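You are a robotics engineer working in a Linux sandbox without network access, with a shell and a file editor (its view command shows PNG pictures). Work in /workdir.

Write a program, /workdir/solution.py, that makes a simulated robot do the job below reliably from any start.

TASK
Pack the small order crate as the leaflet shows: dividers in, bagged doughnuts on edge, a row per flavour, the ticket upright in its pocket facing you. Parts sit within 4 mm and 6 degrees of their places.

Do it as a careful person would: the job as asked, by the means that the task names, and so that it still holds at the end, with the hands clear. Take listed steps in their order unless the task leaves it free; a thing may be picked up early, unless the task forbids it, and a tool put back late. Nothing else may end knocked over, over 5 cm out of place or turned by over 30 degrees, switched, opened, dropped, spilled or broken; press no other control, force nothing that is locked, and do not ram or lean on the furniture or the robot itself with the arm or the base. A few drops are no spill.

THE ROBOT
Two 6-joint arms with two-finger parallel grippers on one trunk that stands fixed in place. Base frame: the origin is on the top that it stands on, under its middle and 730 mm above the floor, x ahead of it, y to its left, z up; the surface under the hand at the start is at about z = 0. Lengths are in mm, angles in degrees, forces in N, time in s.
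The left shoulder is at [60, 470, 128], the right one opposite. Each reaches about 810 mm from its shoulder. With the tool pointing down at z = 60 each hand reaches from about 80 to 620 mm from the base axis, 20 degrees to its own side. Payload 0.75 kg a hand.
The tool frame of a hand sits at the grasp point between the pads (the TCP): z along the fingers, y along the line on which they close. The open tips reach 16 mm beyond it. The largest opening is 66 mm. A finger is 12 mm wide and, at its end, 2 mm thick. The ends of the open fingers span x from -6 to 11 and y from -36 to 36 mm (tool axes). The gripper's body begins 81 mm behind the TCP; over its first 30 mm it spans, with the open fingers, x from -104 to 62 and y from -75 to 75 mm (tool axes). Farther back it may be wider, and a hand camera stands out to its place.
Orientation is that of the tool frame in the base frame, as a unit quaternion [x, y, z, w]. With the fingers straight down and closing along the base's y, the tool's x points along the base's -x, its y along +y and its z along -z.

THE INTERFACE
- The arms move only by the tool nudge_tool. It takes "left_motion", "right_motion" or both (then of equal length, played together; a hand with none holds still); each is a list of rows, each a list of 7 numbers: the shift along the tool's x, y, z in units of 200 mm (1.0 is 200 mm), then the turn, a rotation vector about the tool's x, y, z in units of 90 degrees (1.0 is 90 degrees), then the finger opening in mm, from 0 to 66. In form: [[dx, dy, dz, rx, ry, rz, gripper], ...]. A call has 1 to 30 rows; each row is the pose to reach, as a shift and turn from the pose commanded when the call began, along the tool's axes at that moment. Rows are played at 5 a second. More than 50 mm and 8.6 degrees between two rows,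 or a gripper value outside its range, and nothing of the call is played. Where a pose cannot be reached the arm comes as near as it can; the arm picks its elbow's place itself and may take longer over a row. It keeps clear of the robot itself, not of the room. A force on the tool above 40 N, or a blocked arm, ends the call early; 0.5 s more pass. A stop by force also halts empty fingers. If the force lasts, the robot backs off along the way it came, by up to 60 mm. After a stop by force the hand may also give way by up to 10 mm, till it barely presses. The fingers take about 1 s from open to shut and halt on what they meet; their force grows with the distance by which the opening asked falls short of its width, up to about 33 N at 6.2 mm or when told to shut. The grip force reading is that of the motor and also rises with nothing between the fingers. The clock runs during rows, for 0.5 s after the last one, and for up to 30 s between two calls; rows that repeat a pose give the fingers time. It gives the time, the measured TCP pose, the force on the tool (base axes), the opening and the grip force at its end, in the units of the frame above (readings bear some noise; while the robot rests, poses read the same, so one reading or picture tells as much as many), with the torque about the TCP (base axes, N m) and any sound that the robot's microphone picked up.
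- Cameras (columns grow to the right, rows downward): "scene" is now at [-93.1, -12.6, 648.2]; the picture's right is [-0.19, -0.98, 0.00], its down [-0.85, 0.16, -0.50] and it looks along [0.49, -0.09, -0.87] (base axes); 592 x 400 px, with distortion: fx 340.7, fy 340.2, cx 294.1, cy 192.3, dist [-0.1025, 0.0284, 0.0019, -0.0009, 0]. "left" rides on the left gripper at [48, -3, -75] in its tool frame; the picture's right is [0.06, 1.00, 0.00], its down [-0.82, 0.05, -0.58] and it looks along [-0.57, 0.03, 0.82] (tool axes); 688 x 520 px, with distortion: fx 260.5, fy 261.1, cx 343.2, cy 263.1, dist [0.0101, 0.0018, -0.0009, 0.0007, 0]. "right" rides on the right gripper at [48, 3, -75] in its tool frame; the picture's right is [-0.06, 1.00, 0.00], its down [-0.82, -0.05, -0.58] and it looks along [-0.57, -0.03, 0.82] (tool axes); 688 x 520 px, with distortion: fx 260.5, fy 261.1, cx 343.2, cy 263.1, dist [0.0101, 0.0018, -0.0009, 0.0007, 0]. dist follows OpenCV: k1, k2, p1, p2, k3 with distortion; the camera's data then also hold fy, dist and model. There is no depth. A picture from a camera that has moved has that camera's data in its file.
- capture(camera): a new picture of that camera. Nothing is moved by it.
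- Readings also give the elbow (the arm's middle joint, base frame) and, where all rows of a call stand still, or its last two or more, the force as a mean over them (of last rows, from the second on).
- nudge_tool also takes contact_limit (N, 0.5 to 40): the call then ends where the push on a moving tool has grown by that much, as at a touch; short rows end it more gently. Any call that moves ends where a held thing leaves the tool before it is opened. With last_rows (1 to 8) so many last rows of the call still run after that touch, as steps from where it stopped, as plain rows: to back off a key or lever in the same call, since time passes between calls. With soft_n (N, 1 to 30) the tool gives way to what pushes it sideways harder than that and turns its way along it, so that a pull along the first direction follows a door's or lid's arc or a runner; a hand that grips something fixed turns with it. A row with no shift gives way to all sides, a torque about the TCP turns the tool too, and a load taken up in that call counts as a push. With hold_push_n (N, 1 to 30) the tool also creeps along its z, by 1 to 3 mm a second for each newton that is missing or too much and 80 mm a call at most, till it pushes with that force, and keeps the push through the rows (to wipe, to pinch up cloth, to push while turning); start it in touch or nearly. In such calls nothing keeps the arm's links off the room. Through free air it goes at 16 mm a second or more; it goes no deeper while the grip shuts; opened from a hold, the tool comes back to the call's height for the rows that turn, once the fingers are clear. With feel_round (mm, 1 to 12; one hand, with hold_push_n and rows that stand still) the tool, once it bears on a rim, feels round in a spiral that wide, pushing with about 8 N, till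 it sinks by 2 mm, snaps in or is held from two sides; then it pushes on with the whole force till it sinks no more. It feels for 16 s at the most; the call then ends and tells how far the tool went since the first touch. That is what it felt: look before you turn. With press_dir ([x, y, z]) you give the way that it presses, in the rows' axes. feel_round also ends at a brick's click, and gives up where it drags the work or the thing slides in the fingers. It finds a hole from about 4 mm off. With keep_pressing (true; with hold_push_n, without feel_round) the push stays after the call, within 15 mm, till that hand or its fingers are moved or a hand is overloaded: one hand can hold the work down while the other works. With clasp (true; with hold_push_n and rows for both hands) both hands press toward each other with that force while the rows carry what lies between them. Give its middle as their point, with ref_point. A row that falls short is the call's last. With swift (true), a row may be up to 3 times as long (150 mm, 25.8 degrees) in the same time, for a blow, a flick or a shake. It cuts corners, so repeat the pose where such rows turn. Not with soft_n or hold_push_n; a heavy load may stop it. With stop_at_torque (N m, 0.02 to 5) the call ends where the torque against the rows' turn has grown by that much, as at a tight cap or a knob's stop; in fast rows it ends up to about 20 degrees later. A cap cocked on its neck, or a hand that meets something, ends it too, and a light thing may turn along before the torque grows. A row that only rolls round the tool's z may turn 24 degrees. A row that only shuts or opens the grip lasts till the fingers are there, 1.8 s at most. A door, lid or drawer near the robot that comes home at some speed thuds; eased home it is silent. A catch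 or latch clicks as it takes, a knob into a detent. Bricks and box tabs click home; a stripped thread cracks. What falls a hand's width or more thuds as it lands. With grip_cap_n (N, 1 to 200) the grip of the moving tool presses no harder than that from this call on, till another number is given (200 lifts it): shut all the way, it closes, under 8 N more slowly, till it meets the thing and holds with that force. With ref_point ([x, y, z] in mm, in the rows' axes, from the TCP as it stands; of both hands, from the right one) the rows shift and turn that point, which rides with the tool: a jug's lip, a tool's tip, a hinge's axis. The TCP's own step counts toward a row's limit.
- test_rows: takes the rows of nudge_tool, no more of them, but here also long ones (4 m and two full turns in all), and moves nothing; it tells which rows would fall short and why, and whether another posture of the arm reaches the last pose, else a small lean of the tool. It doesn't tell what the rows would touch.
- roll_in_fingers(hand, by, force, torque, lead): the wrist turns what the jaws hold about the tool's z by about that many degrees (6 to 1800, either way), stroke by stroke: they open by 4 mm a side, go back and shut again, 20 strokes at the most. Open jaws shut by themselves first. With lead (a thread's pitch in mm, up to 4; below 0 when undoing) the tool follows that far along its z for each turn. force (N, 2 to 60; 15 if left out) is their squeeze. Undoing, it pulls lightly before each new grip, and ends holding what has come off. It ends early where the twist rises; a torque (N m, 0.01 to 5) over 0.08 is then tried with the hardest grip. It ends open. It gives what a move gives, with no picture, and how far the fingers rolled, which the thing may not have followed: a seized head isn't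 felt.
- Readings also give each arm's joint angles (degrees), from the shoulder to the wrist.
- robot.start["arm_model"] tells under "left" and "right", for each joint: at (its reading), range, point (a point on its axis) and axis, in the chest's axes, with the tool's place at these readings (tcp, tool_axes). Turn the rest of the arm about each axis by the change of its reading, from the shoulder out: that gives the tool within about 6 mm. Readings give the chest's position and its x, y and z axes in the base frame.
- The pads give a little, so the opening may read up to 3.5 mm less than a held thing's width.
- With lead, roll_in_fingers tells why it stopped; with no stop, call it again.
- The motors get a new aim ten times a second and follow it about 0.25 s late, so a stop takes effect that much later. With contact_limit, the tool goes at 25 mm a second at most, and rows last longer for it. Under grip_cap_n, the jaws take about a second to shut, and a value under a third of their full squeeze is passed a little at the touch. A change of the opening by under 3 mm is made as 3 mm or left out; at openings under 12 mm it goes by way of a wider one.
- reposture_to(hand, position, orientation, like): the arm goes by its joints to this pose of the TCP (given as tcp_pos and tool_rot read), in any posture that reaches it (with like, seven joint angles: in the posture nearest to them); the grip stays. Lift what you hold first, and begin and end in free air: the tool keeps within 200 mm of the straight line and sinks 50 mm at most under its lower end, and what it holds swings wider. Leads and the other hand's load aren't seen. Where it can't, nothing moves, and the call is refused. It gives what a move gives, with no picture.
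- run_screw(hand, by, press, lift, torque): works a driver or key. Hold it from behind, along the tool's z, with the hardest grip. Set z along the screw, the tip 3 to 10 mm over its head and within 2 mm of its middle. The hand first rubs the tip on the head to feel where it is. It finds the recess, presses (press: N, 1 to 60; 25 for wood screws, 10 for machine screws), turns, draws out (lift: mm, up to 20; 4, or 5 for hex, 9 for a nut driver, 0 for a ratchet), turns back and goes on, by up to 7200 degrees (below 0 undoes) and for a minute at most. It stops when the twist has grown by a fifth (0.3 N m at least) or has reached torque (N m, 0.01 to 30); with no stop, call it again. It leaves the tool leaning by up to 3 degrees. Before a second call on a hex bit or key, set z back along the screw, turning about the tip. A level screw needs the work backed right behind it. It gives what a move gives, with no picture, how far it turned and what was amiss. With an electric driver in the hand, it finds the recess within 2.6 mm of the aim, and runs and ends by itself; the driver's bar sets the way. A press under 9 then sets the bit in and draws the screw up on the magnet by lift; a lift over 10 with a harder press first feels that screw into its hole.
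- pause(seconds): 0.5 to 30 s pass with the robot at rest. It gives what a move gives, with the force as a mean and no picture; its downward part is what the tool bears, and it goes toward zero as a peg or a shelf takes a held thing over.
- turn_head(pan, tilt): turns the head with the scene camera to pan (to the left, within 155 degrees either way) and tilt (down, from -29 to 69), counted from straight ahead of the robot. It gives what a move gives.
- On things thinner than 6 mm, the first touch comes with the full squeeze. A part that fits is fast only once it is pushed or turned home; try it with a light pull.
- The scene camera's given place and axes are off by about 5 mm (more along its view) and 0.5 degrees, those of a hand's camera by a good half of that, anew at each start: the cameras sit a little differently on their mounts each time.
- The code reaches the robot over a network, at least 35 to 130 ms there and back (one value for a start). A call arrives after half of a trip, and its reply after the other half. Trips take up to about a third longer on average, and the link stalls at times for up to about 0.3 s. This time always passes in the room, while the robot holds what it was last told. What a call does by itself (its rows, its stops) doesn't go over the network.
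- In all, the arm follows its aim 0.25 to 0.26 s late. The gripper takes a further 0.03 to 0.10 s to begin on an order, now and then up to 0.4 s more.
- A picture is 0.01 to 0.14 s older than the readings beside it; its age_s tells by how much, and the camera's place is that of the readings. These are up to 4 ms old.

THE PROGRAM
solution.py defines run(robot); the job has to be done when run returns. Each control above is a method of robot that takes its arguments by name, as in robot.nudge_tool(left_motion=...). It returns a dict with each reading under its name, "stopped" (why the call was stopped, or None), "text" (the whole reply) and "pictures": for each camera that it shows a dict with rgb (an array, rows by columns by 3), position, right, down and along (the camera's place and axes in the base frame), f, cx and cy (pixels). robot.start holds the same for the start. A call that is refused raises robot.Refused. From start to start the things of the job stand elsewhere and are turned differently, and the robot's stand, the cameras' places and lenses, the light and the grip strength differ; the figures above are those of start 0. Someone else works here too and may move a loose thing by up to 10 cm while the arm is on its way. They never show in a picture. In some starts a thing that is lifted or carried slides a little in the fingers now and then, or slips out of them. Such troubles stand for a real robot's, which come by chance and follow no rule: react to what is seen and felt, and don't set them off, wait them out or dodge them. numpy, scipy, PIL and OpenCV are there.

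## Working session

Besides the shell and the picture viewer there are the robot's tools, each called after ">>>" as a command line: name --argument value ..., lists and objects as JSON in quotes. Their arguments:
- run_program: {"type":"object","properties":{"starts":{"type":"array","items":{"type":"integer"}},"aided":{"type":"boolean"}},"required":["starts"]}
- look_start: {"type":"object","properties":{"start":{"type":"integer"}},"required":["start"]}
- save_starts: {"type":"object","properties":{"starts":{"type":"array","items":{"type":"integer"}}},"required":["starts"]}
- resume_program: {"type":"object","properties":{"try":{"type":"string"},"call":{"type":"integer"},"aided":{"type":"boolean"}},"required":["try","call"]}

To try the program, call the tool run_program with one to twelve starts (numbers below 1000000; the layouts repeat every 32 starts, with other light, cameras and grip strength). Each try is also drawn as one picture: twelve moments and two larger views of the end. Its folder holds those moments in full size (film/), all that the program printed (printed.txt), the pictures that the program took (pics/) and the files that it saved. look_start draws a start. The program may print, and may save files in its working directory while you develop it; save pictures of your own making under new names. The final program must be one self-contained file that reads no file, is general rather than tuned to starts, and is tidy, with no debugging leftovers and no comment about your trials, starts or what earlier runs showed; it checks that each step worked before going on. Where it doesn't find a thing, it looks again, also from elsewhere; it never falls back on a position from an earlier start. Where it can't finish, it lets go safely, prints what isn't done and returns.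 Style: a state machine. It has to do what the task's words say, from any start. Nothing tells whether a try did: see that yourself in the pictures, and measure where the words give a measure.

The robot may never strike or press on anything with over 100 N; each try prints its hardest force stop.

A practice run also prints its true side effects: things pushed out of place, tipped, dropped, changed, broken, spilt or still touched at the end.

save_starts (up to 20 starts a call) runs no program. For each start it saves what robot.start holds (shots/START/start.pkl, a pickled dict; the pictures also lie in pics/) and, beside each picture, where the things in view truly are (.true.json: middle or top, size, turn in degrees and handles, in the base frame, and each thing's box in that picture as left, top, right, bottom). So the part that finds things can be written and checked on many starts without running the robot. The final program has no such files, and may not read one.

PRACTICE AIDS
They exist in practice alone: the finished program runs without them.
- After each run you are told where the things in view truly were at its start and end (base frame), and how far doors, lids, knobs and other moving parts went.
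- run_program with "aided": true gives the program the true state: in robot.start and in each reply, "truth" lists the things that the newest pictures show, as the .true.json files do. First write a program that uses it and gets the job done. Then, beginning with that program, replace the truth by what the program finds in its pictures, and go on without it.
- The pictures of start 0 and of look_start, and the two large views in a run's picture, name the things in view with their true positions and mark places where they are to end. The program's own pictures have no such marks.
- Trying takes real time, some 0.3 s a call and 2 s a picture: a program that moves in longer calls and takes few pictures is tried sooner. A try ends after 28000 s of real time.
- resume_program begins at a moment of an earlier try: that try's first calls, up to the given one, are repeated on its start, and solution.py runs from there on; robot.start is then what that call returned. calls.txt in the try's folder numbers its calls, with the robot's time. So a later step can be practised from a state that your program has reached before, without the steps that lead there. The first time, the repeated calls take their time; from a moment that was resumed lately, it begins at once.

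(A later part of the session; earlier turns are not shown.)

```bash
cd /workdir && cat parts/p4_shapes.py parts/p5_search.py
```

```text
# ---------------------------------------------------------------------------- the things' shapes

# The crate's origin is on the table under its middle; x runs along it, y toward the pocket.
CRATE = np.array([125.0, 96.5, 69.0])     # half length, half width, height
WALL, SLOT_X = 3.0, 41.5


def crate_walls():
    """Each wall's outward normal, its direction, its distance from the middle and its half length."""
    return [(sign * np.eye(3)[k], np.eye(3)[1 - k], CRATE[k], CRATE[1 - k]) for k in (0, 1) for sign in (-1, 1)]


def crate_edges():
    """The rim, the feet of the walls, and the windows and ribs with the normals of their faces."""
    top, rim, feet, detail, faces = Z * CRATE[2], [], [], [], []
    for out, way, far, half in crate_walls():
        rim.append((out * far - way * half + top, out * far + way * half + top, -out))
        rim.append((out * (far - WALL) - way * (half - WALL) + top, out * (far - WALL) + way * (half - WALL) + top, out))
        feet.append((out * far - way * half, out * far + way * half, Z))
        count, pitch, width = (10, 16.05, 12.07) if out[0] else (14, 15.54, 11.66)
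        for column, row, face in product((np.arange(count) - (count - 1) / 2) * pitch, range(3), (out, -out)):
            if out[0] or abs(abs(column) - SLOT_X) > 14:
                sill = out * far + (face - out) * WALL / 2 + way * column + Z * (17 + 15.38 * row)
                side, up = way * width / 2, Z * 11.4
                detail += [(sill - side, sill + side, -face), (sill - side + up, sill + side + up, 0 * Z)]
                detail += [(sill + k * side + up / 2, sill + k * side + up, 0 * Z) for k in (-1, 1)]
                faces += [(face, face), (face, face), (face, -way), (face, way)]
    for x, sign, k in product((-SLOT_X, SLOT_X), (-1, 1), (-1, 1)):
        back, front = sign * (CRATE[1] - WALL), sign * (CRATE[1] - WALL - 7)
        for half, inward in ((6.1, -k * X), (3.9, k * X)):
            detail.append(((x + k * half, back, CRATE[2]), (x + k * half, front, CRATE[2]), inward))
            faces.append((Z, Z))
        for low, (half, face) in product(range(10, 60, 10), ((6.1, -k * X), (2.4, k * X))):
            detail.append(((x + k * half, front, low), (x + k * half, front, low + 10), 0 * Z))
            faces.append((-sign * Y, face))
    return (lines(rim, "light", "not crate"), lines(feet, "not table", "not crate", 8),
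            lines(detail, "light", "not crate", 99), np.array(faces))


CRATE_RIM, CRATE_FEET, CRATE_DETAIL, CRATE_FACES = crate_edges()


def crate_outline(eye):
    points = CRATE_FEET.points
    facing = ((abs(points[:, :2]) > CRATE[:2] - 0.1) & (eye[:2] * np.sign(points[:, :2]) > CRATE[:2] + 10)).any(1)
    return [CRATE_RIM, only(CRATE_FEET, facing)]


def crate_shape(eye):
    points = CRATE_DETAIL.points
    sight = unit(eye - points)
    facing = (np.einsum("nij,nj->ni", CRATE_FACES, sight) > [0.2, 0.02]).all(1)
    at_rim = points[:, :2] + sight[:, :2] * ((CRATE[2] - points[:, 2:]) / np.maximum(sight[:, 2:], 0.01))
    inside = (abs(points[:, :2]) < CRATE[:2] - 1).all(1)
    return crate_outline(eye) + [only(CRATE_DETAIL, facing & (~inside | (abs(at_rim) < CRATE[:2] - WALL).all(1)))]


# The tip, the inner and the outer edge of a finger as its camera sees them; y counts from the pad.
FINGER = np.array([[(10.3, -0.1, 16.55), (4.9, -0.05, 16.85), -Y],
                   [(-3.0, 0.42, 11.6), (-24.44, 6.44, -46.8), -Y],
                   [(9.44, 3.2, 13.24), (18.61, 24.07, -33.41), Y]])


def finger_shape(opening):
    finger = FINGER + np.array([1, 1, 0])[:, None] * Y * opening / 2
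    edges = lines(np.r_[finger, finger * [1, -1, 1]], "bright", "nothing", 2.0)
    return lambda eye: [edges]


def box(half_x, half_y, low, high):
    return np.array(list(product((-half_x, half_x), (-half_y, half_y), (low, high))), float)


# A part's origin is its middle; x runs along it, y through its faces and z up.
FLAVOURS = ("strawberry", "chocolate", "pineapple", "blueberry")
DOUGHNUT = box(36, 20.5, -36, 36)
BUN = np.array([(radius * np.cos(angle), side * y, radius * np.sin(angle))
                for radius, y in ((34.0, 4), (31.5, 11), (25, 16), (15, 18.5)) for side in (-1, 1)
                for angle in np.arange(0, 360, 10) * RAD])
BAND_HALF_WIDTH = 10.5
BAND_FOLD = np.array([(20.0, 20.0), (19.0, 25.0), (16.5, 30.7), (12.0, 35.0)])


def doughnut_shape(flavour):
    """The bun's silhouette and the edges of the band that is folded over its top."""
    fold = np.r_[BAND_FOLD, BAND_FOLD[::-1] * [-1, 1]] @ np.array([Y, Z])
    wing = X * BAND_HALF_WIDTH
    normals = unit(np.cross(X, fold[:-1] - fold[1:]))
    sides = np.array([[(a + k * wing, b + k * wing, -k * X) for k in (-1, 1)] for a, b in zip(fold, fold[1:])])
    folds = np.array([(point - wing, point + wing, inward) for point, inward in zip(fold[1:], -normals[1:] - normals[:-1])])

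    def shape(eye):
        facing = (unit(eye - fold[1:]) * normals).sum(1) > 0.05
        bun = outline(BUN, eye, "warm", 3.5)
        bare = (abs(bun.points[:, 0]) > BAND_HALF_WIDTH + 7) | (bun.points[:, 2] < -10)
        band = np.r_[sides[facing].reshape(-1, 3, 3), folds[facing[:-1] != facing[1:]]]
        return [only(bun, bare), lines(band, flavour, spacing=2.5)]
    return shape


DIVIDER, DIVIDER_HOLDER, DIVIDER_PITCH = box(92.5, 2, -38, 38), box(60, 38, -46, -20), 40.0
TICKET, TICKET_BLOCK = box(35, 1, -31, 31), box(39, 20, -39, -15)
TRAY = box(86, 95, 4, 16)


def corners(body, eye, feature, count):
    """A box's edges along y, for an eye that is near and looks along its x: all that then fix its x and z."""
    middle, across = body.mean(0), Y * body[:, 1].max() / 2
    rims, creases = [], []
    for corner in body[body[:, 1] > 0] * (1, 0, 1) if 3 * abs(eye[1]) < norm(eye) < 320 else []:
        facing = (unit(eye - corner) * np.sign(corner - middle) > 0.05).sum()
        rims += [(corner - across, corner + across, unit(middle - corner))] * int(facing == 1)
        creases += [(corner - across, corner + across, 0 * Z)] * int(facing == 2)
    return [lines(group, name, "nothing", 2 * across[1] / count) for group, name in ((rims, feature), (creases, "light"))]


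def divider_shape(eye):
    side = Y * np.sign(eye[1])
    crease = [(2 * side + (-90, 0, 38), 2 * side + (90, 0, 38), -side)] if abs(eye[1]) > 8 else []
    return [outline(DIVIDER, eye, "blue", 3), lines(crease, "light"), *corners(DIVIDER, eye, "blue", 8)]


def divider_pair_shape(eye):
    return [edges._replace(points=edges.points + offset)
            for offset in np.outer((-0.5, 0.5), Y * DIVIDER_PITCH) for edges in divider_shape(eye - offset)]


def ticket_shape(eye):
    return [outline(TICKET, eye, "paper", 2), *corners(TICKET, eye, "paper", 8)]


def ticket_in_block_shape(eye):
    block = outline(TICKET_BLOCK, eye, "wood", 3)
    crossing = block.points + (eye - block.points) * (block.points[:, 1:2] / (block.points[:, 1:2] - eye[1] + 1e-9))
    hidden = (block.points[:, 1] * eye[1] < 0) & (abs(eye[1]) > 1) & (abs(crossing) < TICKET[-1] + 2).all(1)
    return [*(only(edges, edges.points[:, 2] > -13) for edges in ticket_shape(eye)),
            only(block, ~hidden), corners(TICKET_BLOCK, eye, "wood", 10)[1]]


def held_card_shape(body, feature):
    """A card as the camera of the hand that holds it sees it: a strip, of which mainly the ends tell."""
    return lambda eye: [outline(body, eye, feature, 16), corners(body, eye, feature, 10)[0]]


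def tray_shape(eye):
    return [outline(TRAY, eye, "not table", 5, "not crate")]


# ---------------------------------------------------------------------------- finding things on the table

CELL = 5.0
GRID = np.stack(np.meshgrid(np.arange(-200, 850, CELL), np.arange(-1000, 800, CELL), [0.0], indexing="ij"), -1)[:, :, 0]


def upright(pose, height=None):
    return standing(pose[0, 3], pose[1, 3], pose[2, 3] if height is None else height, yaw_of(pose))


def gap(a, b):
    """The distance along the table between two poses."""
    return norm(a[:2, 3] - b[:2, 3])


def covers(body, pose, other):
    """Whether the middle of `other` lies over a box-shaped body."""
    return bool((abs(apply(inv(pose), other[:3, 3])) < body.max(0))[:2].all())


def distinct(fits, apart):
    """The fits from the best down, without those that lie near a better one."""
    kept = []
    for found in sorted(fits, key=lambda f: -f.score):
        if all(gap(found.pose, other.pose) > apart for other in kept):
            kept.append(found)
    return kept


def blobs(view, name, height, least, most=np.inf):
    """The middles of the patches of a material whose areas (mm², at that height) lie in a range."""
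    _, _, stats, centres = cv2.connectedComponentsWithStats((view[name] > 0.5).astype(np.uint8))
    if len(centres) < 2:
        return []
    middles = view.ground(centres[1:], height)
    areas = stats[1:, cv2.CC_STAT_AREA] * (apply(inv(view.pose), middles)[:, 2] / view.focal[0]) ** 2
    keep = (areas > least) & (areas < most) & (middles > GRID[0, 0] - Z).all(1) & (middles[:, :2] < GRID[-1, -1, :2]).all(1)
    return list(middles[keep][np.argsort(-areas[keep])])


def rectangles(view, half_x, half_y, height, count):
    """Poses at which a rectangle of this size best covers something that lies clear on the table."""
    taken = view.sample("not table", view.project(GRID[::2, ::2] + Z * height), 0.5)
    cells = np.stack(np.meshgrid(*[np.arange(-20, 21) * 2 * CELL] * 2, [0.0], indexing="ij"), -1)[:, :, 0]
    yaws, scores = np.arange(0, 180, 10), []
    for yaw in yaws:
        beyond = (abs(apply(turn(2, -yaw), cells)[..., :2]) - (half_x, half_y)).max(-1)
        inside, around = beyond < 0, (beyond > 8) & (beyond < 35)
        scores.append(cv2.filter2D(taken, -1, 2 * inside / inside.sum() - around / around.sum()))
    scores, poses = np.array(scores), []
    for _ in range(count):
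        k, i, j = np.unravel_index(scores.argmax(), scores.shape)
        poses.append(standing(*GRID[2 * i, 2 * j], yaws[k]))
        scores[abs(wrap(yaws - yaws[k], 180)) < 35, max(i - 5, 0):i + 6, max(j - 5, 0):j + 6] = 0
    return poses


def find_crate(view):
    fits = [locate(view, crate_outline, seed, on_table(12, 5)) for seed in rectangles(view, 130, 102, 45, 8)]
    best = max(fits, key=lambda f: f.score)
    return upright(best.pose, 0) if best.score > 25 else None


def shown(view, name, pose, centre, half):
    """How much of a box-shaped spot of a thing shows as that material."""
    spots = np.array(list(product(np.linspace(-1, 1, 4), repeat=3))) * half + centre
    return view.sample(name, view.project(apply(pose, spots))).mean()


def recognise(view, look, guess, doubt, rounds):
    """A fit of an upright thing, scored from 0 to 1 by its edges and its colours together."""
    found = locate(view, look.shape, guess, doubt, rounds=rounds)
    return found._replace(pose=upright(found.pose, guess[2, 3]), score=found.share * look.likeness(view, found.pose))


def search(view, look, seeds, doubt, least, apart):
    """The fits, best first, that score over `least`."""
    fits = [found for found in distinct([recognise(view, look, seed, doubt, 0) for seed in seeds], apart) if found.score > least / 3]
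    fits += [recognise(view, look, found.pose, doubt, 2) for found in fits[:5]]
    return [found for found in distinct(fits, apart) if found.score > least]


def seeds_at(middles, height, step):
    return [standing(x, y, height, yaw) for x, y, _ in middles for yaw in range(0, 180, step)]


def tray_likeness(view, pose):
    around = sorted(shown(view, "table", pose, 115 * way, 70 * abs(way[[1, 0, 2]]) + 5 * abs(way)) for way in (X, -X, Y, -Y))
    return (1 - shown(view, "table", pose, 10 * Z, (75, 85, 0))) * ramp(around[1], 0.05, 0.3)


def doughnut_likeness(flavour):
    def likeness(view, pose):
        shoulders = sorted(shown(view, "bun", pose, (x, 0, 18), (4, 7, 0)) for x in (-22, 22))
        return np.sqrt(shown(view, flavour, pose, 34 * Z, (7, 7, 0)) * np.dot(shoulders, (0.3, 0.7)))
    return likeness


def divider_offsets(count):
    return DIVIDER_PITCH * (np.arange(count) - (count - 1) / 2)


def divider_likeness(count):
    return lambda view, pose: min(shown(view, "blue", pose, (0, offset, 15), (80, 0, 18)) for offset in divider_offsets(count))


def ticket_likeness(view, pose):
    return np.prod([1 - shown(view, name, pose, 24 * Z, (25, 0, 4)) for name in ("coloured", "table")])


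def ticket_in_block_likeness(view, pose):
    side = np.sign(apply(inv(pose), view.pose[:3, 3])[1])
    no_divider = ramp(shown(view, "blue", pose, 10 * Z, (50, 30, 20)), 0.04, 0.01)
    return np.sqrt(ticket_likeness(view, pose) * no_divider * shown(view, "wood", pose, (0, 14 * side, -17), (34, 3, 0)))


Look = namedtuple("Look", "shape likeness")
LOOKS = {"tray": Look(tray_shape, tray_likeness),
         "divider": Look(divider_shape, divider_likeness(1)),
         "divider pair": Look(divider_pair_shape, divider_likeness(2)),
         "ticket": Look(ticket_shape, ticket_likeness),
         "ticket in block": Look(ticket_in_block_shape, ticket_in_block_likeness),
         **{flavour: Look(doughnut_shape(flavour), doughnut_likeness(flavour)) for flavour in FLAVOURS}}


def find_trays(view, crate):
    seeds = [seed for seed in rectangles(view, 86, 95, 10, 20) if 170 < gap(seed, crate) < 450]
    return search(view, LOOKS["tray"], seeds, on_table(14, 6), 0.35, 160)


def find_doughnuts(view, flavour):
    middles = blobs(view, flavour, 68, 90, 3000)[:14] + blobs(view, flavour, 50, 300, 3000)[:8]
    return search(view, LOOKS[flavour], seeds_at(middles, 37, 30), on_table(11, 15, 2), 0.25, 35)


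def find_dividers(view, count):
    """The fits of a group of one or two dividers that stand side by side."""
    seeds = seeds_at(blobs(view, "blue", 55, 100)[:5], 46, 15)
    return search(view, LOOKS["divider pair" if count == 2 else "divider"], seeds, on_table(22, 10), 0.15, 60)


def find_tickets(view):
    seeds = seeds_at(blobs(view, "wood", 12, 500, 9000)[:10], 39, 30)
    return search(view, LOOKS["ticket in block"], seeds, on_table(15, 15), 0.3, 50)
```

```bash
cd /workdir && cat parts/p6_plan.py parts/p7_arm.py
```

```text
# ---------------------------------------------------------------------------- the room

TALLEST, LOW = 280, 10


def cells_of(points):
    return np.clip(np.round((points[..., :2] - GRID[0, 0, :2]) / CELL).astype(int), 0, np.array(GRID.shape[:2]) - 1)


def filled(size, corners):
    return cv2.fillConvexPoly(np.zeros(size, np.uint8), cv2.convexHull(np.round(corners).astype(np.int32)), 1) > 0


def footprint(body, pose):
    return filled(GRID.shape[:2], cells_of(apply(pose, body))[:, ::-1])


def column(x, y, radius, height):
    """A body and its pose."""
    ring = radius * np.array([(np.cos(angle), np.sin(angle), 0) for angle in np.arange(0, 360, 30) * RAD])
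    return np.r_[ring, ring + Z * height], shift(x, y)


ROBOT_FEET = [column(0, 0, 58, 15), column(0, 0, 30, 700),
              *(column(x, y, *size) for x, y, _ in SHOULDERS.values() for size in ((115, 25), (80, 175)))]


def clutter_of(views, bodies):
    """How high anything but these bodies can stand on each cell, going by its outline in the views.

    Only cells that were seen bare get 0. Wide things are taken to lean back, as leaflets do, and
    walls to stand just beyond the table, except behind the robot.
    """
    heights = np.full(GRID.shape[:2], TALLEST)
    for view in views:
        known = view["table"] > 0.5
        if view.camera == "scene":
            known |= grown(grown(view["robot"], -9), 9) > 0
            for corners in (apply(inv(view.pose) @ pose, body) for body, pose in bodies + ROBOT_FEET):
                if corners[:, 2].min() > 30:
                    known |= grown(filled(known.shape, view.pixels(corners)), 5) > 0
        view.maps["known"] = grown(known, -2).astype(np.float32)
        for height in range(0, TALLEST, LOW):
            unsure = heights > height
            clear = view.sample("known" if height else "table", view.project(GRID[unsure] + Z * height)) > 0.5
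            heights[unsure] = np.where(clear, height, heights[unsure])
    rows, columns = np.nonzero(grown(grown(heights == 0, -3), 3))
    table, room = np.zeros((2, *heights.shape), bool)
    table[rows.min() + 3:rows.max() - 2, columns.min() + 3:columns.max() - 2] = True
    room[:rows.max() + 5, max(columns.min() - 4, 0):columns.max() + 5] = True
    taken = grown(grown((heights > LOW) & table, -1), 1) > 0
    rank = np.arange(len(heights))[:, None]
    depth = (rank - np.maximum.accumulate(rank * ~taken, 0)) * CELL
    limit = np.where(grown(grown(taken, -10), 14), 30 + 1.5 * depth, 130) * taken
    bridged = cv2.morphologyEx(np.minimum(heights, np.maximum(limit, LOW)).astype(np.float32), cv2.MORPH_CLOSE, np.ones((1, 55)))
    return np.where(room, bridged * grown(grown(heights > 0, -1), 1), 1000)


class Room:
    """Tells how far balls, given as rows of x, y, z and radius, are from everything that stands about."""

    def __init__(self, clutter, bodies):
        heights = clutter.copy()
        for body, pose in bodies + ROBOT_FEET:
            heights = np.maximum(heights, footprint(body, pose) * apply(pose, body)[:, 2].max())
        self.heights = np.ceil(heights / LOW) * LOW
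        self.levels = np.unique(self.heights)
        self.distances = np.stack([signed_distance(self.heights >= level) for level in self.levels], -1)

    def clearance(self, balls):
        aside, above = self.distances[tuple(cells_of(balls).T)], balls[:, 2:3] - self.levels
        distances = np.where((aside > 0) & (above > 0), np.hypot(aside, above), np.maximum(aside, above))
        return (distances.min(1) - balls[:, 3]).min()


def signed_distance(mask):
    outside, inside = (cv2.distanceTransform(part.astype(np.uint8), cv2.DIST_L2, 5) for part in (~mask, mask))
    return np.clip(np.where(mask, 0.5 - inside, outside - 0.5), -400, 400) * CELL


GRIPPER_BALLS = np.array([*((x, y, -98, 19) for x in (-13, 16) for y in (-56, -20, 20, 56)),
                          (-85, 0, -102, 22), (-50, 0, -115, 22), (45, 0, -92, 18),
                          *((0, side * y, z, radius) for side in (-1, 1) for y, z, radius in ((48, -68, 16), (40, -42, 11))),
                          (0, 0, -145, 36), (0, 0, -200, 38)], float)


def balls_of(side, joints, load):
    """The arm as balls; `load` holds more of them, in the tool's axes."""
    shoulder, elbow, wrist, tool = links(side, joints)
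    corner = apply(shoulder, Z * UPPER_ARM[2])
    limbs = [(shoulder[:3, 3] + corner) / 2, corner, *np.linspace(elbow[:3, 3], wrist[:3, 3], 6)[:-1]]
    hand = np.r_[GRIPPER_BALLS, load]
    return np.r_[np.c_[limbs, np.full(len(limbs), 32)], np.c_[apply(tool, hand[:, :3]), hand[:, 3]]]


# ---------------------------------------------------------------------------- the job's parts and their places

PINCH = np.array([5.0, 0, 13])      # where the pads press, in the tool's axes
SAME, HALF_TURN = np.eye(4), turn(2, 180)
CARRYING_HEIGHT = 103.0             # of a carried part's foot
POCKET_FAR = -90                    # the crate's yaw when its pocket is on the far side
NO_LOAD = np.zeros((0, 4))

# A hold is a pose of the tool in a part's axes; a `square` one has the pads flat on the part's faces.
Hold = namedtuple("Hold", "tool square cost")
Kind = namedtuple("Kind", "name body loose_look packed_look held_shape holds turns width opening force")


class Place:
    """Where a part belongs, in the crate's axes, the height at which it enters, and how far aside it shows best."""

    def __init__(self, name, kind, pose, mouth, aside=SAME):
        self.name, self.kind, self.pose, self.mouth, self.aside = name, kind, pose, mouth, aside


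def holds_at(pinch, leans, tilts=(0,), turns=(SAME, HALF_TURN), spins=(SAME,)):
    return [Hold(side @ shift(*pinch) @ spin @ turn(0, tilt) @ turn(1, -lean) @ DOWN @ frame(-PINCH), tilt == 0,
                 (lean / 35) ** 2 * (1 if lean > 0 else 2) + (tilt / 15) ** 2)
            for side, spin, tilt, lean in product(turns, spins, tilts, leans)]


DOUGHNUT_HOLDS = holds_at((0, 0, 18), (0, 10, 20, 30, -12, -24), (0, -10, 10, -20, 20))
KINDS = {kind.name: kind for kind in (
    Kind("crate", box(125, 100, 0, 73), None, None, None,
         holds_at((0, -95, 45), (0,), turns=(SAME,), spins=(SAME, HALF_TURN)), (SAME,), 3, 22, 200),
    Kind("divider", DIVIDER, LOOKS["divider"], LOOKS["divider"], held_card_shape(DIVIDER, "blue"),
         holds_at((-42, 0, 24), (0, 10, 20, 30)), (SAME, HALF_TURN), 4, 22, 200),
    Kind("ticket", TICKET, LOOKS["ticket in block"], LOOKS["ticket"], held_card_shape(TICKET, "paper"),
         holds_at((-8, 0, 19), range(0, 60, 5)), (SAME,), 2, 22, 200),
    *(Kind(name, DOUGHNUT, LOOKS[name], LOOKS[name], LOOKS[name].shape,
           DOUGHNUT_HOLDS, (SAME, HALF_TURN), 41, 56, 4) for name in FLAVOURS))}

# The leaflet's steps in order, each with its places in the crate's axes.
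STEPS = [[Place(f"the {name} divider", KINDS["divider"], standing(x, 0, 41.3, 90), 69, shift(x=x / 2))
          for name, x in (("left", -SLOT_X), ("right", SLOT_X))],
         *([Place(f"the {name} {flavour} doughnut", KINDS[flavour], standing(x, y, 39.3, 0), 79)
            for name, y in (("near", -57), ("middle", 0), ("far", 57))] for flavour, x in zip(FLAVOURS, (-83, 0, 83))),
         [Place("the ticket", KINDS["ticket"], standing(0, 98.6, 79, 0), 73, shift(y=16))]]
PLACES = [place for step in STEPS for place in step]


class Part:
    """A loose thing on the table, with the holds that have failed on it and what they cost now."""

    def __init__(self, kind, pose):
        self.kind, self.pose, self.failed = kind, pose, []


def load_of(kind, tool):
    """A part as balls in the tool's axes, where `tool` is the tool's pose in the part's."""
    low, high = kind.body.min(0), kind.body.max(0)
    radius = (high[2] - low[2]) / 2
    spans = [np.linspace(-half, half, int(half / radius) + 1 + (half > 0)) for half in np.maximum(high[:2] - 0.9 * radius, 0)]
    centres = apply(inv(tool), list(product(*spans, [low[2] + radius])))
    return np.c_[centres, np.full(len(centres), radius)]


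def rise_of(kind, pose):
    """How far a part must go up to be carried over the others."""
    return CARRYING_HEIGHT - pose[2, 3] - kind.body[:, 2].min() + 30 * (kind.name == "crate")


# ---------------------------------------------------------------------------- planning

# `goal` is where the part is put; without a `place`, that is a stop on the table.
Plan = namedtuple("Plan", "cost side part hold goal place")
NO_PLAN = Plan(np.inf, None, None, None, None, None)
RELAY_COST, HOPELESS = 3.0, 40.0


def cheapest(plans):
    return min(plans, key=lambda plan: plan.cost, default=NO_PLAN)


class Planner:
    """Weighs the ways to move a part by how near they come to things and to the joints' ends."""

    def __init__(self, calibration, room):
        self.calibration, self.room = calibration, room

    def strain(self, side, joints, load=NO_LOAD):
        slack = np.minimum(joints - JOINT_LOW, JOINT_HIGH - joints)
        if slack.min() < 0:
            return np.inf
        clearance = self.room.clearance(balls_of(side, joints + self.calibration.part(side, Calibration.ZEROS), load))
        return 2 * (ramp(slack, 14, 0) ** 2).sum() + (max(15 - clearance, 0) / 7) ** 2

    def strain_at(self, side, tool, load=NO_LOAD):
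        return self.strain(side, self.calibration.joints(side, tool), load)

    def above(self, side, tool, rise, load=NO_LOAD):
        """The cost and the pose of the tool that much higher, tipped along the arm if that is easier."""
        high, best = shift(z=rise) @ tool, (np.inf, None)
        across = unit(np.cross(high[:3, 3] - SHOULDERS[side], Z))
        for tip in (0, 10, -10, 20, -20, 30):
            if best[0] > (tip / 20) ** 2:
                tipped = high @ moved(np.r_[0, 0, 0, tip * across @ high[:3, :3]])
                best = min(best, ((tip / 20) ** 2 + self.strain_at(side, tipped, load), tipped), key=lambda pair: pair[0])
        return best

    def on_table(self, side, kind, pose, hold):
        """The cost of taking a part up, or putting it down, outside the crate."""
        tool = pose @ hold.tool
        cost = self.strain_at(side, tool)
        return cost if cost > HOPELESS else cost + self.above(side, tool, rise_of(kind, pose), load_of(kind, hold.tool))[0]

    def in_crate(self, side, kind, pose, hold):
        tool = pose @ hold.tool
        cost = self.strain_at(side, shift(z=rise_of(kind, pose)) @ tool, load_of(kind, hold.tool))
        return cost if cost > HOPELESS else cost + self.strain_at(side, tool)

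    def takings(self, part, square):
        """The ways to take a part up, as plans with no goal yet."""
        plans = [Plan(hold.cost + self.on_table(side, part.kind, part.pose, hold)
                      + sum(cost for other, tried, cost in part.failed if other == side and tried is hold), side, part, hold, None, None)
                 for side, hold in product(SIDES, part.kind.holds) if hold.square or not square]
        return [plan for plan in plans if plan.cost < HOPELESS]

    def packing(self, takings, place, crate):
        """The best of these takings carried on into a place."""
        goals = [crate @ place.pose @ side for side in place.kind.turns]
        return cheapest(plan._replace(cost=plan.cost + self.in_crate(plan.side, place.kind, goal, plan.hold), goal=goal, place=place)
                        for plan in takings for goal in goals)

    def setting_down(self, plan, pose):
        return cheapest(plan._replace(cost=plan.cost + self.on_table(plan.side, plan.part.kind, goal, plan.hold), goal=goal)
                        for goal in (pose @ side for side in plan.part.kind.turns))

    def relay(self, part, place, crate):
        """The best way to put a part where an arm can take it on to its place."""
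        firsts = [cheapest(plan for plan in self.takings(part, False) if plan.side == side) for side in SIDES]
        space = signed_distance(self.room.heights > 0)[::6, ::6].ravel()
        spots, plans = GRID[::6, ::6].reshape(-1, 3), []
        for first, second in product([plan for plan in firsts if plan.side], SIDES):
            stretch = sum(((norm((spots - SHOULDERS[side])[:, :2], axis=1) - 380) / 150) ** 4 for side in (first.side, second))
            rank = np.where(space > 50, stretch + 3 * ramp(space, 90, 50), np.inf)
            for k, yaw in product(np.argsort(rank)[:4], (0, 45, 90, 135)):
                stop = Part(part.kind, standing(*spots[k, :2], 36, yaw))
                plan = self.setting_down(first, stop.pose) if rank[k] < np.inf else NO_PLAN
                if plan.cost < cheapest(plans).cost:
                    onward = self.packing([way for way in self.takings(stop, True) if way.side == second], place, crate)
                    plans.append(plan._replace(cost=plan.cost + onward.cost + ramp(space[k], 90, 50)))
        return cheapest(plans)

    def next_move(self, parts, places, crate):
        """The easiest move of the best pairing of parts and places."""
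        takings = [self.takings(part, True) for part in parts]
        plans = [[self.packing(ways, place, crate) for place in places] for ways in takings]
        costs = np.array([[min(plan.cost, HOPELESS, 2 * RELAY_COST + cheapest(ways).cost) for plan in row]
                          for ways, row in zip(takings, plans)])
        i, j = min(zip(*linear_sum_assignment(costs)), key=lambda pair: plans[pair[0]][pair[1]].cost)
        if plans[i][j].cost > RELAY_COST and places[j].kind.name in FLAVOURS:
            relay = self.relay(parts[i], places[j], crate)
            if relay.cost + RELAY_COST < plans[i][j].cost:
                return relay
        return plans[i][j]

    def turning(self, crate, tickets):
        """The best way to put the crate on a bare spot with its pocket on the far side."""
        hidden = footprint(crate.kind.body, crate.pose) | footprint(crate.kind.body, shift(x=35) @ crate.pose)
        bare = self.room.heights <= LOW * grown(hidden, 3)
        spots = {}
        for yaw in (POCKET_FAR, POCKET_FAR - 7, POCKET_FAR + 7):
            outline_cells = footprint(crate.kind.body, standing(*GRID[30, 30], yaw))[:61, :61].astype(np.uint8)
            space = cv2.erode(signed_distance(~bare), outline_cells)[::2, ::2]
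            rank = 7 * ramp(space, 25, 0) ** 2 + (norm(GRID[::2, ::2] - (250, -40, 0), axis=-1) / 150) ** 2 + abs(yaw - POCKET_FAR) / 10
            spots.update({(*spot, yaw): cost for spot, cost in zip(GRID[::2, ::2][rank < 7], rank[rank < 7])})
        takings, plans = self.takings(crate, True), []
        ticket_ways = [way for ticket in tickets for way in self.takings(ticket, True)]
        for spot in sorted(spots, key=spots.get)[:45:3]:
            pose = standing(*spot)
            plan = cheapest(self.setting_down(way, pose) for way in takings)
            onward = min(self.packing(ticket_ways, PLACES[-1], pose).cost, 10)
            plans.append(plan._replace(cost=plan.cost + onward + spots[spot]))
        return cheapest(plans)

    def route(self, side, start, end, load=NO_LOAD):
        """The postures through which to go from one to another."""
        def detours(joints):
            lifted = self.calibration.joints(side, shift(z=60) @ self.calibration.tool(side, joints))
            tucked = [np.array([joints[0], *middle, joints[5]]) for middle in ((-10, 90, 0, 100), (12, 68, 0, 100))]
            return [[], [lifted]] + [[posture] for posture in tucked] + [[lifted, tucked[0]]]

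        def cost(postures):
            stages = [np.linspace(a, b, int(abs(b - a).max() / 5) + 2)[1:] for a, b in zip([start] + postures, postures)]
            return sum(0.02 + self.strain(side, joints, load) for joints in np.concatenate(stages)[:-1])

        best = (cost([end]), [end])
        for first, last in product(detours(start), detours(end)):
            if best[0] > 1 + 0.004 * abs(end - start).max():
                best = min(best, (cost(first + last[::-1] + [end]), first + last[::-1] + [end]), key=lambda pair: pair[0])
        return best[1]


# ---------------------------------------------------------------------------- moving an arm

class Trouble(Exception):
    """A step did not go as it should."""


class Stopped(Trouble):
    """A move ended early."""


class Arm:
    """Moves one arm through joint angles, with commands that lead by what the soft joints lag."""
    ROW = np.array([200.0, 200, 200, 90, 90, 90])

    def __init__(self, robot, side, calibration):
        self.robot, self.side, self.calibration = robot, side, calibration
        self.reply, self.command = robot.start, None
        self.opening = float(np.clip(self.width, 0, 66))
        self.goal = self.joints
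        self.heading = np.zeros(6, int)
        self.farthest = self.goal
        self.trim = np.zeros((3, 6))

    @property
    def joints(self):
        return joints_at(self.side, reading_of(self.reply, self.side))

    @property
    def tool(self):
        return self.calibration.tool(self.side, self.joints)

    @property
    def width(self):
        return self.reply[f"{self.side}_grip_width"]

    def lag(self, joints, heading):
        """How far the joints come to rest from their command, by the way in which they last moved."""
        shoulder, *others = links(self.side, joints)
        radii = [(link[:2, 3] - shoulder[:2, 3]) @ (shoulder[1, 1], -shoulder[0, 1]) for link in others]
        lever = np.dot(radii, (0.5, 0.6, 0.4)) / 500
        up = np.array([-0.17, -0.8 + 0.95 * lever, -0.05, -0.22, -0.2, -0.27]) + self.trim[1]
        down = np.array([0.22, 0.65 + 1.6 * lever, 0.85, 0.22, 0.35, 0.27]) + self.trim[-1]
        return (up + down) / 2 + heading * (up - down) / 2

    def take_command(self):
        """Makes the commanded pose known, which it is not at first or after a stop."""
        self.goal = self.farthest = self.joints
        self.heading[:] = 0
        self.command = tool_at(self.side, self.goal - self.lag(self.goal, 0))
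        self.reply = self.robot.reposture_to(hand=self.side, position=self.command[:3, 3].tolist(),
                                             orientation=Rotation.from_matrix(self.command[:3, :3]).as_quat().tolist(),
                                             like=list(self.reply[f"{self.side}_joint angles"]))

    def rows(self, poses):
        return [[*(between(self.command, pose) / self.ROW).tolist(), self.opening] for pose in poses]

    def send(self, poses, **options):
        """Plays commanded poses, in as many rows and calls as they need."""
        steps = []
        for start, end in zip([self.command] + poses, poses):
            change = between(start, end)
            count = int(max(norm(change[:3]) / 48, norm(change[3:]) / 8.3)) + 1
            steps += [start @ moved(change * (k + 1) / count) for k in range(count)]
        for first in range(0, len(steps), 30):
            batch = steps[first:first + 30]
            self.reply = self.robot.nudge_tool(**{f"{self.side}_motion": self.rows(batch)}, **options)
            self.command = batch[-1]
            reasons = [f"{key}: {value}" for key, value in self.reply.items() if value and (key == "stopped" or "reach" in key or "short" in key)]
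            if reasons:
                self.command = None
                raise Stopped(f"the {self.side} arm was stopped ({'; '.join(reasons)})")

    def follow(self, path, free=True, **options):
        """Goes through these joint angles; in `free` air the miss at the end corrects the lag."""
        if self.command is None:
            self.take_command()
        if not within_limits(path[-1]):
            raise Trouble(f"the {self.side} arm cannot reach there")
        poses, runs = [], np.zeros(6)
        for joints in path:
            onward = (joints - self.farthest) * self.heading > 0
            turning = ~onward & (abs(joints - self.farthest) > 0.06)
            self.heading = np.where(turning, np.sign(joints - self.farthest), self.heading).astype(int)
            self.farthest = np.where(onward | turning, joints, self.farthest)
            runs = np.where(turning, 0, runs) + abs(joints - self.goal)
            self.goal = joints
            poses.append(tool_at(self.side, joints - self.lag(joints, self.heading * (runs > 0.06))))
        self.send(poses, **options)
        if free:
            self.trim[self.heading, np.arange(6)] += 0.3 * np.clip(self.joints - self.goal, -0.5, 0.5) * (runs > 0.5)

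    def travel(self, postures, pace=1.0):
        """Goes through postures with a soft start and end."""
        if self.command is None:
            self.take_command()
        postures = np.array([self.goal, *postures])
        lengths = np.r_[0, np.cumsum([np.linalg.norm((b - a) / [3.5, 4, 5, 8, 6, 7]) + 1e-6 for a, b in zip(postures, postures[1:])])]
        count = int(lengths[-1] / pace) + 5
        speeds = np.minimum(1, np.minimum(np.arange(1, count + 1) / 3, (np.arange(count, 0, -1) / 4) ** 2))
        marks = np.cumsum(speeds) / speeds.sum() * lengths[-1]
        self.follow(np.array([np.interp(marks, lengths, angles) for angles in postures.T]).T)

    def glide(self, tool, pace=6.0, **options):
        """Goes in a straight line, `pace` mm to the row."""
        if self.command is None:
            self.take_command()
        start = self.calibration.tool(self.side, self.goal)
        change = between(start, tool)
        count = int(max(norm(change[:3]), 4 * norm(change[3:])) / pace) + 1
        shares = np.r_[np.arange(1, count), count - 0.35, count] / count
        self.follow([self.calibration.joints(self.side, start @ moved(change * share)) for share in shares], **options)

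    def settle(self, tool, rise=14.0):
        """Comes down onto a pose with every joint moving as it will in going on down."""
        goal = self.calibration.joints(self.side, tool)
        down = goal - self.calibration.joints(self.side, shift(z=rise) @ tool)
        way = np.where(down < -0.05, -1, 1) * np.maximum(abs(down), 0.7)
        self.travel([goal - way], 0.5)
        self.follow([goal - way * share for share in (0.75, 0.5, 0.25, 0.08, 0)])

    def lower(self, tool, slack):
        """Goes down to a pose, pressing lightly if need be; tells whether it came within `slack` of it."""
        for press in (1, 5, 9):
            with suppress(Stopped):
                self.glide(shift(z=-press) @ tool, 4, free=False, contact_limit=12)
            if self.tool[2, 3] - tool[2, 3] < slack:
                return True
        return False

    def allows(self, tools):
        """Whether the robot itself would go through these poses."""
        commands = [tool_at(self.side, joints - self.lag(joints, 0)) for joints in (self.calibration.joints(self.side, tool) for tool in tools)]
        reply = self.robot.test_rows(**{f"{self.side}_motion": self.rows(commands)})
        return not any("short" in key for key in reply)

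    def rest(self):
        """Stops pushing on whatever the hand touches."""
        if self.command is None:
            self.take_command()
        self.goal = self.farthest = self.joints
        self.heading[:] = 0
        self.follow([self.goal], free=False)

    def grip(self, opening, force=200):
        if self.command is None:
            self.take_command()
        self.opening = float(opening)
        self.send([self.command] * 2, grip_cap_n=force)
        return self.width
```

```bash
cd /workdir && cat x_dev.py; echo ------; cat x_flat.py; echo -----; cat sub.py dev.py t_n.py t_pics.py t_tr.py t_h2.py
```

```text
# ---- development harness: logs against the truth when it is there
import pickle, time, traceback
np.set_printoptions(precision=1, suppress=True, linewidth=200)
LOG = []
class Spy:
    def __init__(s, robot): s._r, s.start, s.Refused, s.n, s.pics, s.truth, s.t = robot, robot.start, robot.Refused, 0, 0, robot.start.get("truth"), 0
    def __getattr__(s, name):
        def call(**kw):
            r = getattr(s._r, name)(**kw); s.n += 1
            s.truth = r.get("truth", s.truth); s.t = r.get("time_s", s.t)
            odd = {k: v for k, v in r.items() if v and k not in s.start and k not in ("truth", "pictures", "text") and "allow a turn" not in k and "mean force" not in k and "so far" not in k}
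            if odd: say("  reply", name, odd)
            LOG.append(("call", s.n, name, {k: v for k, v in kw.items() if "motion" not in k}, {k: v for k, v in r.items() if k not in ("pictures", "text")}))
            return r
        return call
LINES = []
def say(*a): LINES.append(" ".join(str(x) for x in a))
def true_pose(t):
    n = t["name"]
    if "order crate" in n: return standing(*t["centre"][:2], 0, t["yaw"]) @ shift(y=-3.5)
    return standing(*t["centre"], t["yaw"] + 90 * n.endswith("divider"))
def versus(job, name, pose):
    T = [t for t in job.robot.truth or [] if name + " doughnut" in t["name"] or t["name"].endswith(name)]
    if not T: return ""
    t = min(T, key=lambda t: norm(true_pose(t)[:3, 3] - pose[:3, 3])); P = true_pose(t)
    if abs(wrap(yaw_of(P) - yaw_of(pose))) > 90: P = P @ HALF_TURN
    return "true-err %s tilt %s" % (between(P, pose)[[0, 1, 2, 5]], t["tilt"])
def rel(job, name, pose, crate):
    T = [t for t in job.robot.truth or [] if "order crate" in t["name"]]
    return versus(job, name, true_pose(T[0]) @ (HALF_TURN if abs(wrap(T[0]["yaw"] - yaw_of(crate))) > 90 else SAME) @ inv(crate) @ pose) if T else ""
def note(job, what, view, value, guess=None, *more):
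    tag = "[%d] %s" % (job.robot.n, what)
    if view is not None: LOG.append((what, job.robot.n, view.camera, view.pose, view.doubt, value and tuple(value), guess, more[0].kind.name if what == "check" else job.plan.part and job.plan.part.kind.name))
    if what == "fingers": say(tag, "%.2f" % value.share)
    elif what == "crate": say(tag, view.camera, "%.2f" % value.share, between(guess, value.pose))
    elif what == "part": say(tag, "%.2f" % value.share, "score %.2f" % value.score, between(guess, value.pose), versus(job, job.plan.part.kind.name, value.pose))
    elif what == "held": say(tag, "%.2f" % value.share, between(guess, value.pose)[[0, 2, 4]], "slid %+.1f" % (more[1].score - more[0].score), between(guess, more[1].pose)[[0, 2, 4]], rel(job, job.plan.part.kind.name, job.arm.tool @ inv(job.grip), job.crate.pose))
    elif what == "check": say(tag, more[0].name, "%.2f score %.2f" % (value.share, value.score), between(guess, value.pose)[[0, 1, 5]], rel(job, more[0].kind.name, guess, job.crate.pose))
    elif what == "plan":
        if value.side: T = value.hold.tool; say(tag, value.part.kind.name, value.part.pose[:2, 3], value.side, "lean %.0f" % np.degrees(np.arctan2(-T[2, 0], -T[2, 2])), value.hold.square, "cost %.1f" % value.cost, value.place.name if value.place else value.goal[:2, 3], versus(job, value.part.kind.name, value.part.pose))
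    elif what in ("entered", "seated"): say(tag, value, change_of(inv(job.seat) @ job.arm.tool @ inv(job.grip)), "w", job.arm.width)
    elif what == "reference": pass
    elif what == "map": say(tag, "trays", [t[:2, 3] for t in job.trays], *("\n      %s %s %s" % (p.kind.name, p.pose[:2, 3], versus(job, p.kind.name, p.pose)) for p in job.parts))
    elif what == "carried": say(tag, versus(job, job.plan.part.kind.name, job.arm.tool @ inv(job.grip)))
    elif what == "TROUBLE":
        say(tag, value); print(tag, value[:100]); job.total = getattr(job, "total", 0) + 1
        if job.total > 7 or job.troubles > 3: raise SystemError("dev limit")
    else: say(tag, value)
def verdict(truth):
    C = [true_pose(t) for t in truth if "order crate" in t["name"]]
    if not C: return "no crate"
    out = []
    for place in PLACES:
        T = [t for t in truth if place.kind.name + " doughnut" in t["name"] or t["name"].endswith(place.kind.name)]
        if not T: out.append("-"); continue
        t = min(T, key=lambda t: gap(true_pose(t), C[0] @ place.pose)); d = inv(C[0] @ place.pose) @ true_pose(t)
        out.append("%.1f/%.0f" % (norm(d[:3, 3]), max(abs(wrap(yaw_of(d), 360 if place.kind.name == "ticket" else 180)), t["tilt"])))
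    return " ".join(out)
_run = run
def run(robot):
    t0 = time.process_time(); spy = Spy(robot)
    try: _run(spy)
    except Exception: say(traceback.format_exc()[-700:]); print(traceback.format_exc()[-(40 if "dev limit" in traceback.format_exc() else 400):])
    open("notes.txt", "w").write("\n".join(LINES) + "\n"); pickle.dump(LOG, open("log.pkl", "wb"))
    if spy.truth: print(verdict(spy.truth))
    print("cpu %.0f" % (time.process_time() - t0))
------
def tr(job, name, near):
    return min([t for t in job.robot.truth if name in t["name"]], key=lambda t: norm(np.array(t["centre"][:2]) - near[:2]))
def show(job, tag, name, near):
    t = tr(job, name, near); a = job.arm
    say(tag, "tip", apply(a.tool, TIP), "F", a.reply[a.side + "_ft_force"], t["centre"], t["yaw"], t["tilt"], t["foot_top_z"]); return t
TIP = np.array([10.3, 0, 16.5])
def pusher(C, y, z, lean):   # pushes along C's +y; C is on the table
    return C @ shift(0, y, z) @ turn(2, -90) @ turn(1, lean) @ DOWN @ frame(-TIP)
TRIALS = [(10, 3, 15), (18, 3, 15), (10, 5, 5), (14, 1.5, 25)]
def _run(robot):
    job, st = Job(robot), "start"
    while st != "choose": st = getattr(job, st)()
    D = [p for p in job.parts if p.kind.name in FLAVOURS[:3] and p.pose[2, 3] < 38]
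    cands = []
    for p in D:
        pl = job.planner(p); S = signed_distance(pl.room.heights > 0)
        for s in SIDES:
            for h in (SAME, HALF_TURN):
                P = upright(p.pose @ h, 0)
                sp = S[tuple(cells_of(apply(P, [(0, y, 0) for y in (-70, -30, 0, 40, 80)])).T)].min()
                c = sum(pl.strain_at(s, pusher(P, y, z, 30)) for y, z in ((-130, 30), (0, 80), (-130, 100))) + pl.strain_at(s, pusher(P @ HALF_TURN, -45, 60, 0))
                cands.append((c - min(sp, 80) / 10, p, s, P))
    c, p, s, P = min(cands, key=lambda c: c[0])
    name = p.kind.name; arm = job.arms[s]
    job.plan = Plan(0, s, p, p.kind.holds[0], None, None); arm.opening = 36
    job.go_to(s, pusher(P, -20, 140, 10)); job.follow_part(p, 7, 10)
    t = show(job, "before " + name, name, P[:3, 3]); off = (p.pose[:3, 3] - t["centre"]) * [1, 1, 0]; say("offset", off, c, P[:3, 1])
    job.parts.remove(p)
    def now(t): return frame(np.array(t["centre"]) * [1, 1, 0] + off, P[:3, :3]) @ turn(2, wrap(t["yaw"] - yaw_of(P), 90))
    BT = np.array([7.6, -33, 16.5])
    for roll, press, slide in TRIALS:
        C = now(t)
        if t["tilt"] < 45 or t["foot_top_z"][1] > 60:
            arm.opening = 20
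            for y, z in ((-40, 110), (-40, 66), (12, 66), (0, 110)): arm.glide(pusher(C @ HALF_TURN, y, z, 0) , 5) if 0 else arm.glide(pusher(C, -y + 8, z, 0), 4)
            job.look(s); t = show(job, "knocked", name, C[:3, 3]); C = now(t)
            if t["foot_top_z"][1] > 60: continue
        say("TRIAL", roll, press, slide)
        arm.opening = 66
        hB = 41 - 66 * np.sin(roll * RAD)
        nests = [C @ shift(0, -36, hB) @ turn(0, roll) @ DOWN @ frame(-BT), C @ shift(0, -36, hB) @ turn(0, roll) @ DOWN @ HALF_TURN @ frame(-BT * [1, -1, 1])]
        N = min(nests, key=lambda T: job.planner().strain_at(s, T))
        def nest(a, y=0, z=0):
            Q = C @ shift(0, 36 + y, z) @ turn(0, -a) @ shift(0, -36, 0) @ inv(C)
            R = C @ turn(0, -min(a, 32)) @ inv(C)
            B = apply(C, (0, -36, hB))
            return frame(apply(Q, B), R[:3, :3]) @ frame(-B) @ N
        job.go_to(s, nest(0, -8, 70)); job.look(s)
        arm.settle(nest(0, -6, 12)); arm.glide(nest(0, -6, 4), 3); arm.glide(nest(0, 2, 4), 3); t = show(job, "touch", name, C[:3, 3])
        arm.glide(nest(0, 2, -press), 2, free=False); t = show(job, "press z %.1f" % (arm.tool[2, 3] - N[2, 3]), name, C[:3, 3])
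        try:
            last = 0
            for a in (10, 20, 32, 50, 70):
                arm.follow([job.calibration.joints(s, nest(b, 2 + slide * min(b / 45, 1), -press)) for b in np.arange(last + 2, a + 1, 2)], free=False); last = a
                t = show(job, "arc %d" % a, name, np.array(t["centre"]))
        except Stopped as e: say("stopped", e)
        arm.glide(shift(z=60) @ arm.tool, 6); job.look(s); t = show(job, "after", name, np.array(t["centre"]))
-----
def sub(p,*pairs):
    import glob
    p=glob.glob('/workdir/parts/'+p+'*')[0] if len(p)==2 else p
    s=open(p).read()
    for a,b in pairs:
        assert a in s,(p,a)
        s=s.replace(a,b)
    open(p,'w').write(s)
import build,json,glob,pickle,time,os
open('/workdir/_all.py','w').write(build.source())
from _all import *
from zoom import crop,grid
np.set_printoptions(precision=2,suppress=True,linewidth=200)
def pic(f):
    d=json.load(open(f.replace('.png','.json')));d['rgb']=cv2.imread(f)[...,::-1].copy();return d
def canvas(v,sc=1):
    return cv2.resize(np.clip(v.rgb[...,::-1]*1.3,0,255).astype(np.uint8),None,fx=sc,fy=sc,interpolation=cv2.INTER_CUBIC if sc>1 else cv2.INTER_AREA)
def dots(im,v,shape,M,sc=1,col=(0,0,255),r=1):
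    for e in shape(inv(M)[:3,3]):
        P=apply(M,e.points);uv=v.pixels(P);ok=(P[:,2]>15)&(v.sample(e.cover,uv,1)<.5)
        for u in (uv[ok]+.5)*sc-.5: cv2.circle(im,tuple(np.round(u*16).astype(int)),int(r*12),col,-1,cv2.LINE_AA,4)
    return im
from dev import *
import sys
class Run:
    def __init__(s,run):
        s.dir=glob.glob(f'runs/{run}*')[0];s.L=pickle.load(open(s.dir+'/log.pkl','rb'))
        fs=[f for f in sorted(glob.glob(s.dir+'/pics/*.png')) if not os.path.basename(f).startswith('000')]
        caps=[(l[1],l[3]['camera']) for l in s.L if l[0]=='call' and l[2]=='capture']
        s.files={};k=0
        for n,c in caps:
            while k<len(fs) and c not in os.path.basename(fs[k]): k+=1
            if k<len(fs): s.files[n]=(c,fs[k]);k+=1
        s.bal={}
    def view(s,n):
        c,f=s.files[n]
        if c not in s.bal:
            s.bal[c]=Balance()
            for cc,ff in [x for x in s.files.values() if x[0]==c][:8]: s.bal[c].correct(pic(ff)['rgb'])
        v=View(c,pic(f),s.bal[c])
        for l in s.L:
            if l[0]!='call' and l[1]==n: v.pose,v.doubt=l[3],l[4]
        return v
    def notes(s,n=None,what=None): return [l for l in s.L if l[0]!='call' and (n is None or l[1]==n) and (what is None or l[0]==what)]
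    def overlay(s,n,sc=1):
        v=s.view(n);im=canvas(v,sc)
        for l in s.notes(n):
            if not l[5]: continue
            P=l[5][0]
            if l[0]=='crate': dots(im,v,crate_shape,P,sc,(255,0,255))
            elif l[0]=='held': dots(im,v,KINDS[l[7]].held_shape,P,sc,(0,255,255))
            elif l[0] in('part','check'): dots(im,v,(KINDS[l[7]].loose_look if l[0]=='part' else KINDS[l[7]].packed_look).shape,inv(v.pose)@P,sc,(255,0,0))
        cv2.putText(im,str(n),(5,20),0,.7,(0,255,255),2)
        return im
    def truth(s,n): 
        T=None
        for l in s.L:
            if l[0]=='call' and l[1]<=n: T=l[4].get('truth',T)
        return T
    def reply(s,n): return [l for l in s.L if l[0]=='call' and l[1]==n][0][4]
def true_pose(t):
    n = t["name"]
    if "order crate" in n: return standing(*t["centre"][:2], 0, t["yaw"]) @ shift(y=-3.5)
    return standing(*t["centre"], t["yaw"] + 90 * n.endswith("divider"))
if __name__=='__main__':
    R=Run(sys.argv[1]);sc=float(os.environ.get('SC',1))
    grid([R.overlay(int(n),sc) for n in sys.argv[2:]],int(os.environ.get('C',2)))
from t_n import *
R=Run(sys.argv[1]);print(sorted(R.files))
sc=float(os.environ.get('SC',1))
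if sys.argv[2:]: grid([R.overlay(int(n),sc) for n in sys.argv[2:]],int(os.environ.get('C',2)))
from t_n import *
R=Run(sys.argv[1]);name=sys.argv[2];a,b=int(sys.argv[3]),int(sys.argv[4]);side=sys.argv[5]
for l in R.L:
    if l[0]=='call' and a<=l[1]<=b:
        r=l[4];T=[t for t in R.truth(l[1]) if name in t['name']]
        p=r.get(side+'_tcp_pos')
        if p is None: continue
        t=min(T,key=lambda t:norm(np.array(t['centre'])-p)) if T else {}
        print(l[1],l[2][:7],r['time_s'],np.array(p),np.array(r[side+'_ft_force']),r[side+'_grip_width'],t.get('centre'),t.get('yaw'),t.get('tilt'),t.get('size'),r.get('heard',''))
from t_n import *
ims=[]
for a in sys.argv[1:]:
    run,n=a.split(':');n=int(n);R=Run(run);v=R.view(n);l=R.notes(n,'held')[0];sc=2
    im=canvas(v,sc);im2=im.copy();sh=KINDS[l[7]].held_shape
    dots(im2,v,sh,l[6],sc,(0,255,0));dots(im2,v,sh,l[5][0],sc,(255,0,255))
    ims+=[im[2*150:2*520,2*170:2*520],im2[2*150:2*520,2*170:2*520]]
grid(ims,2)
```

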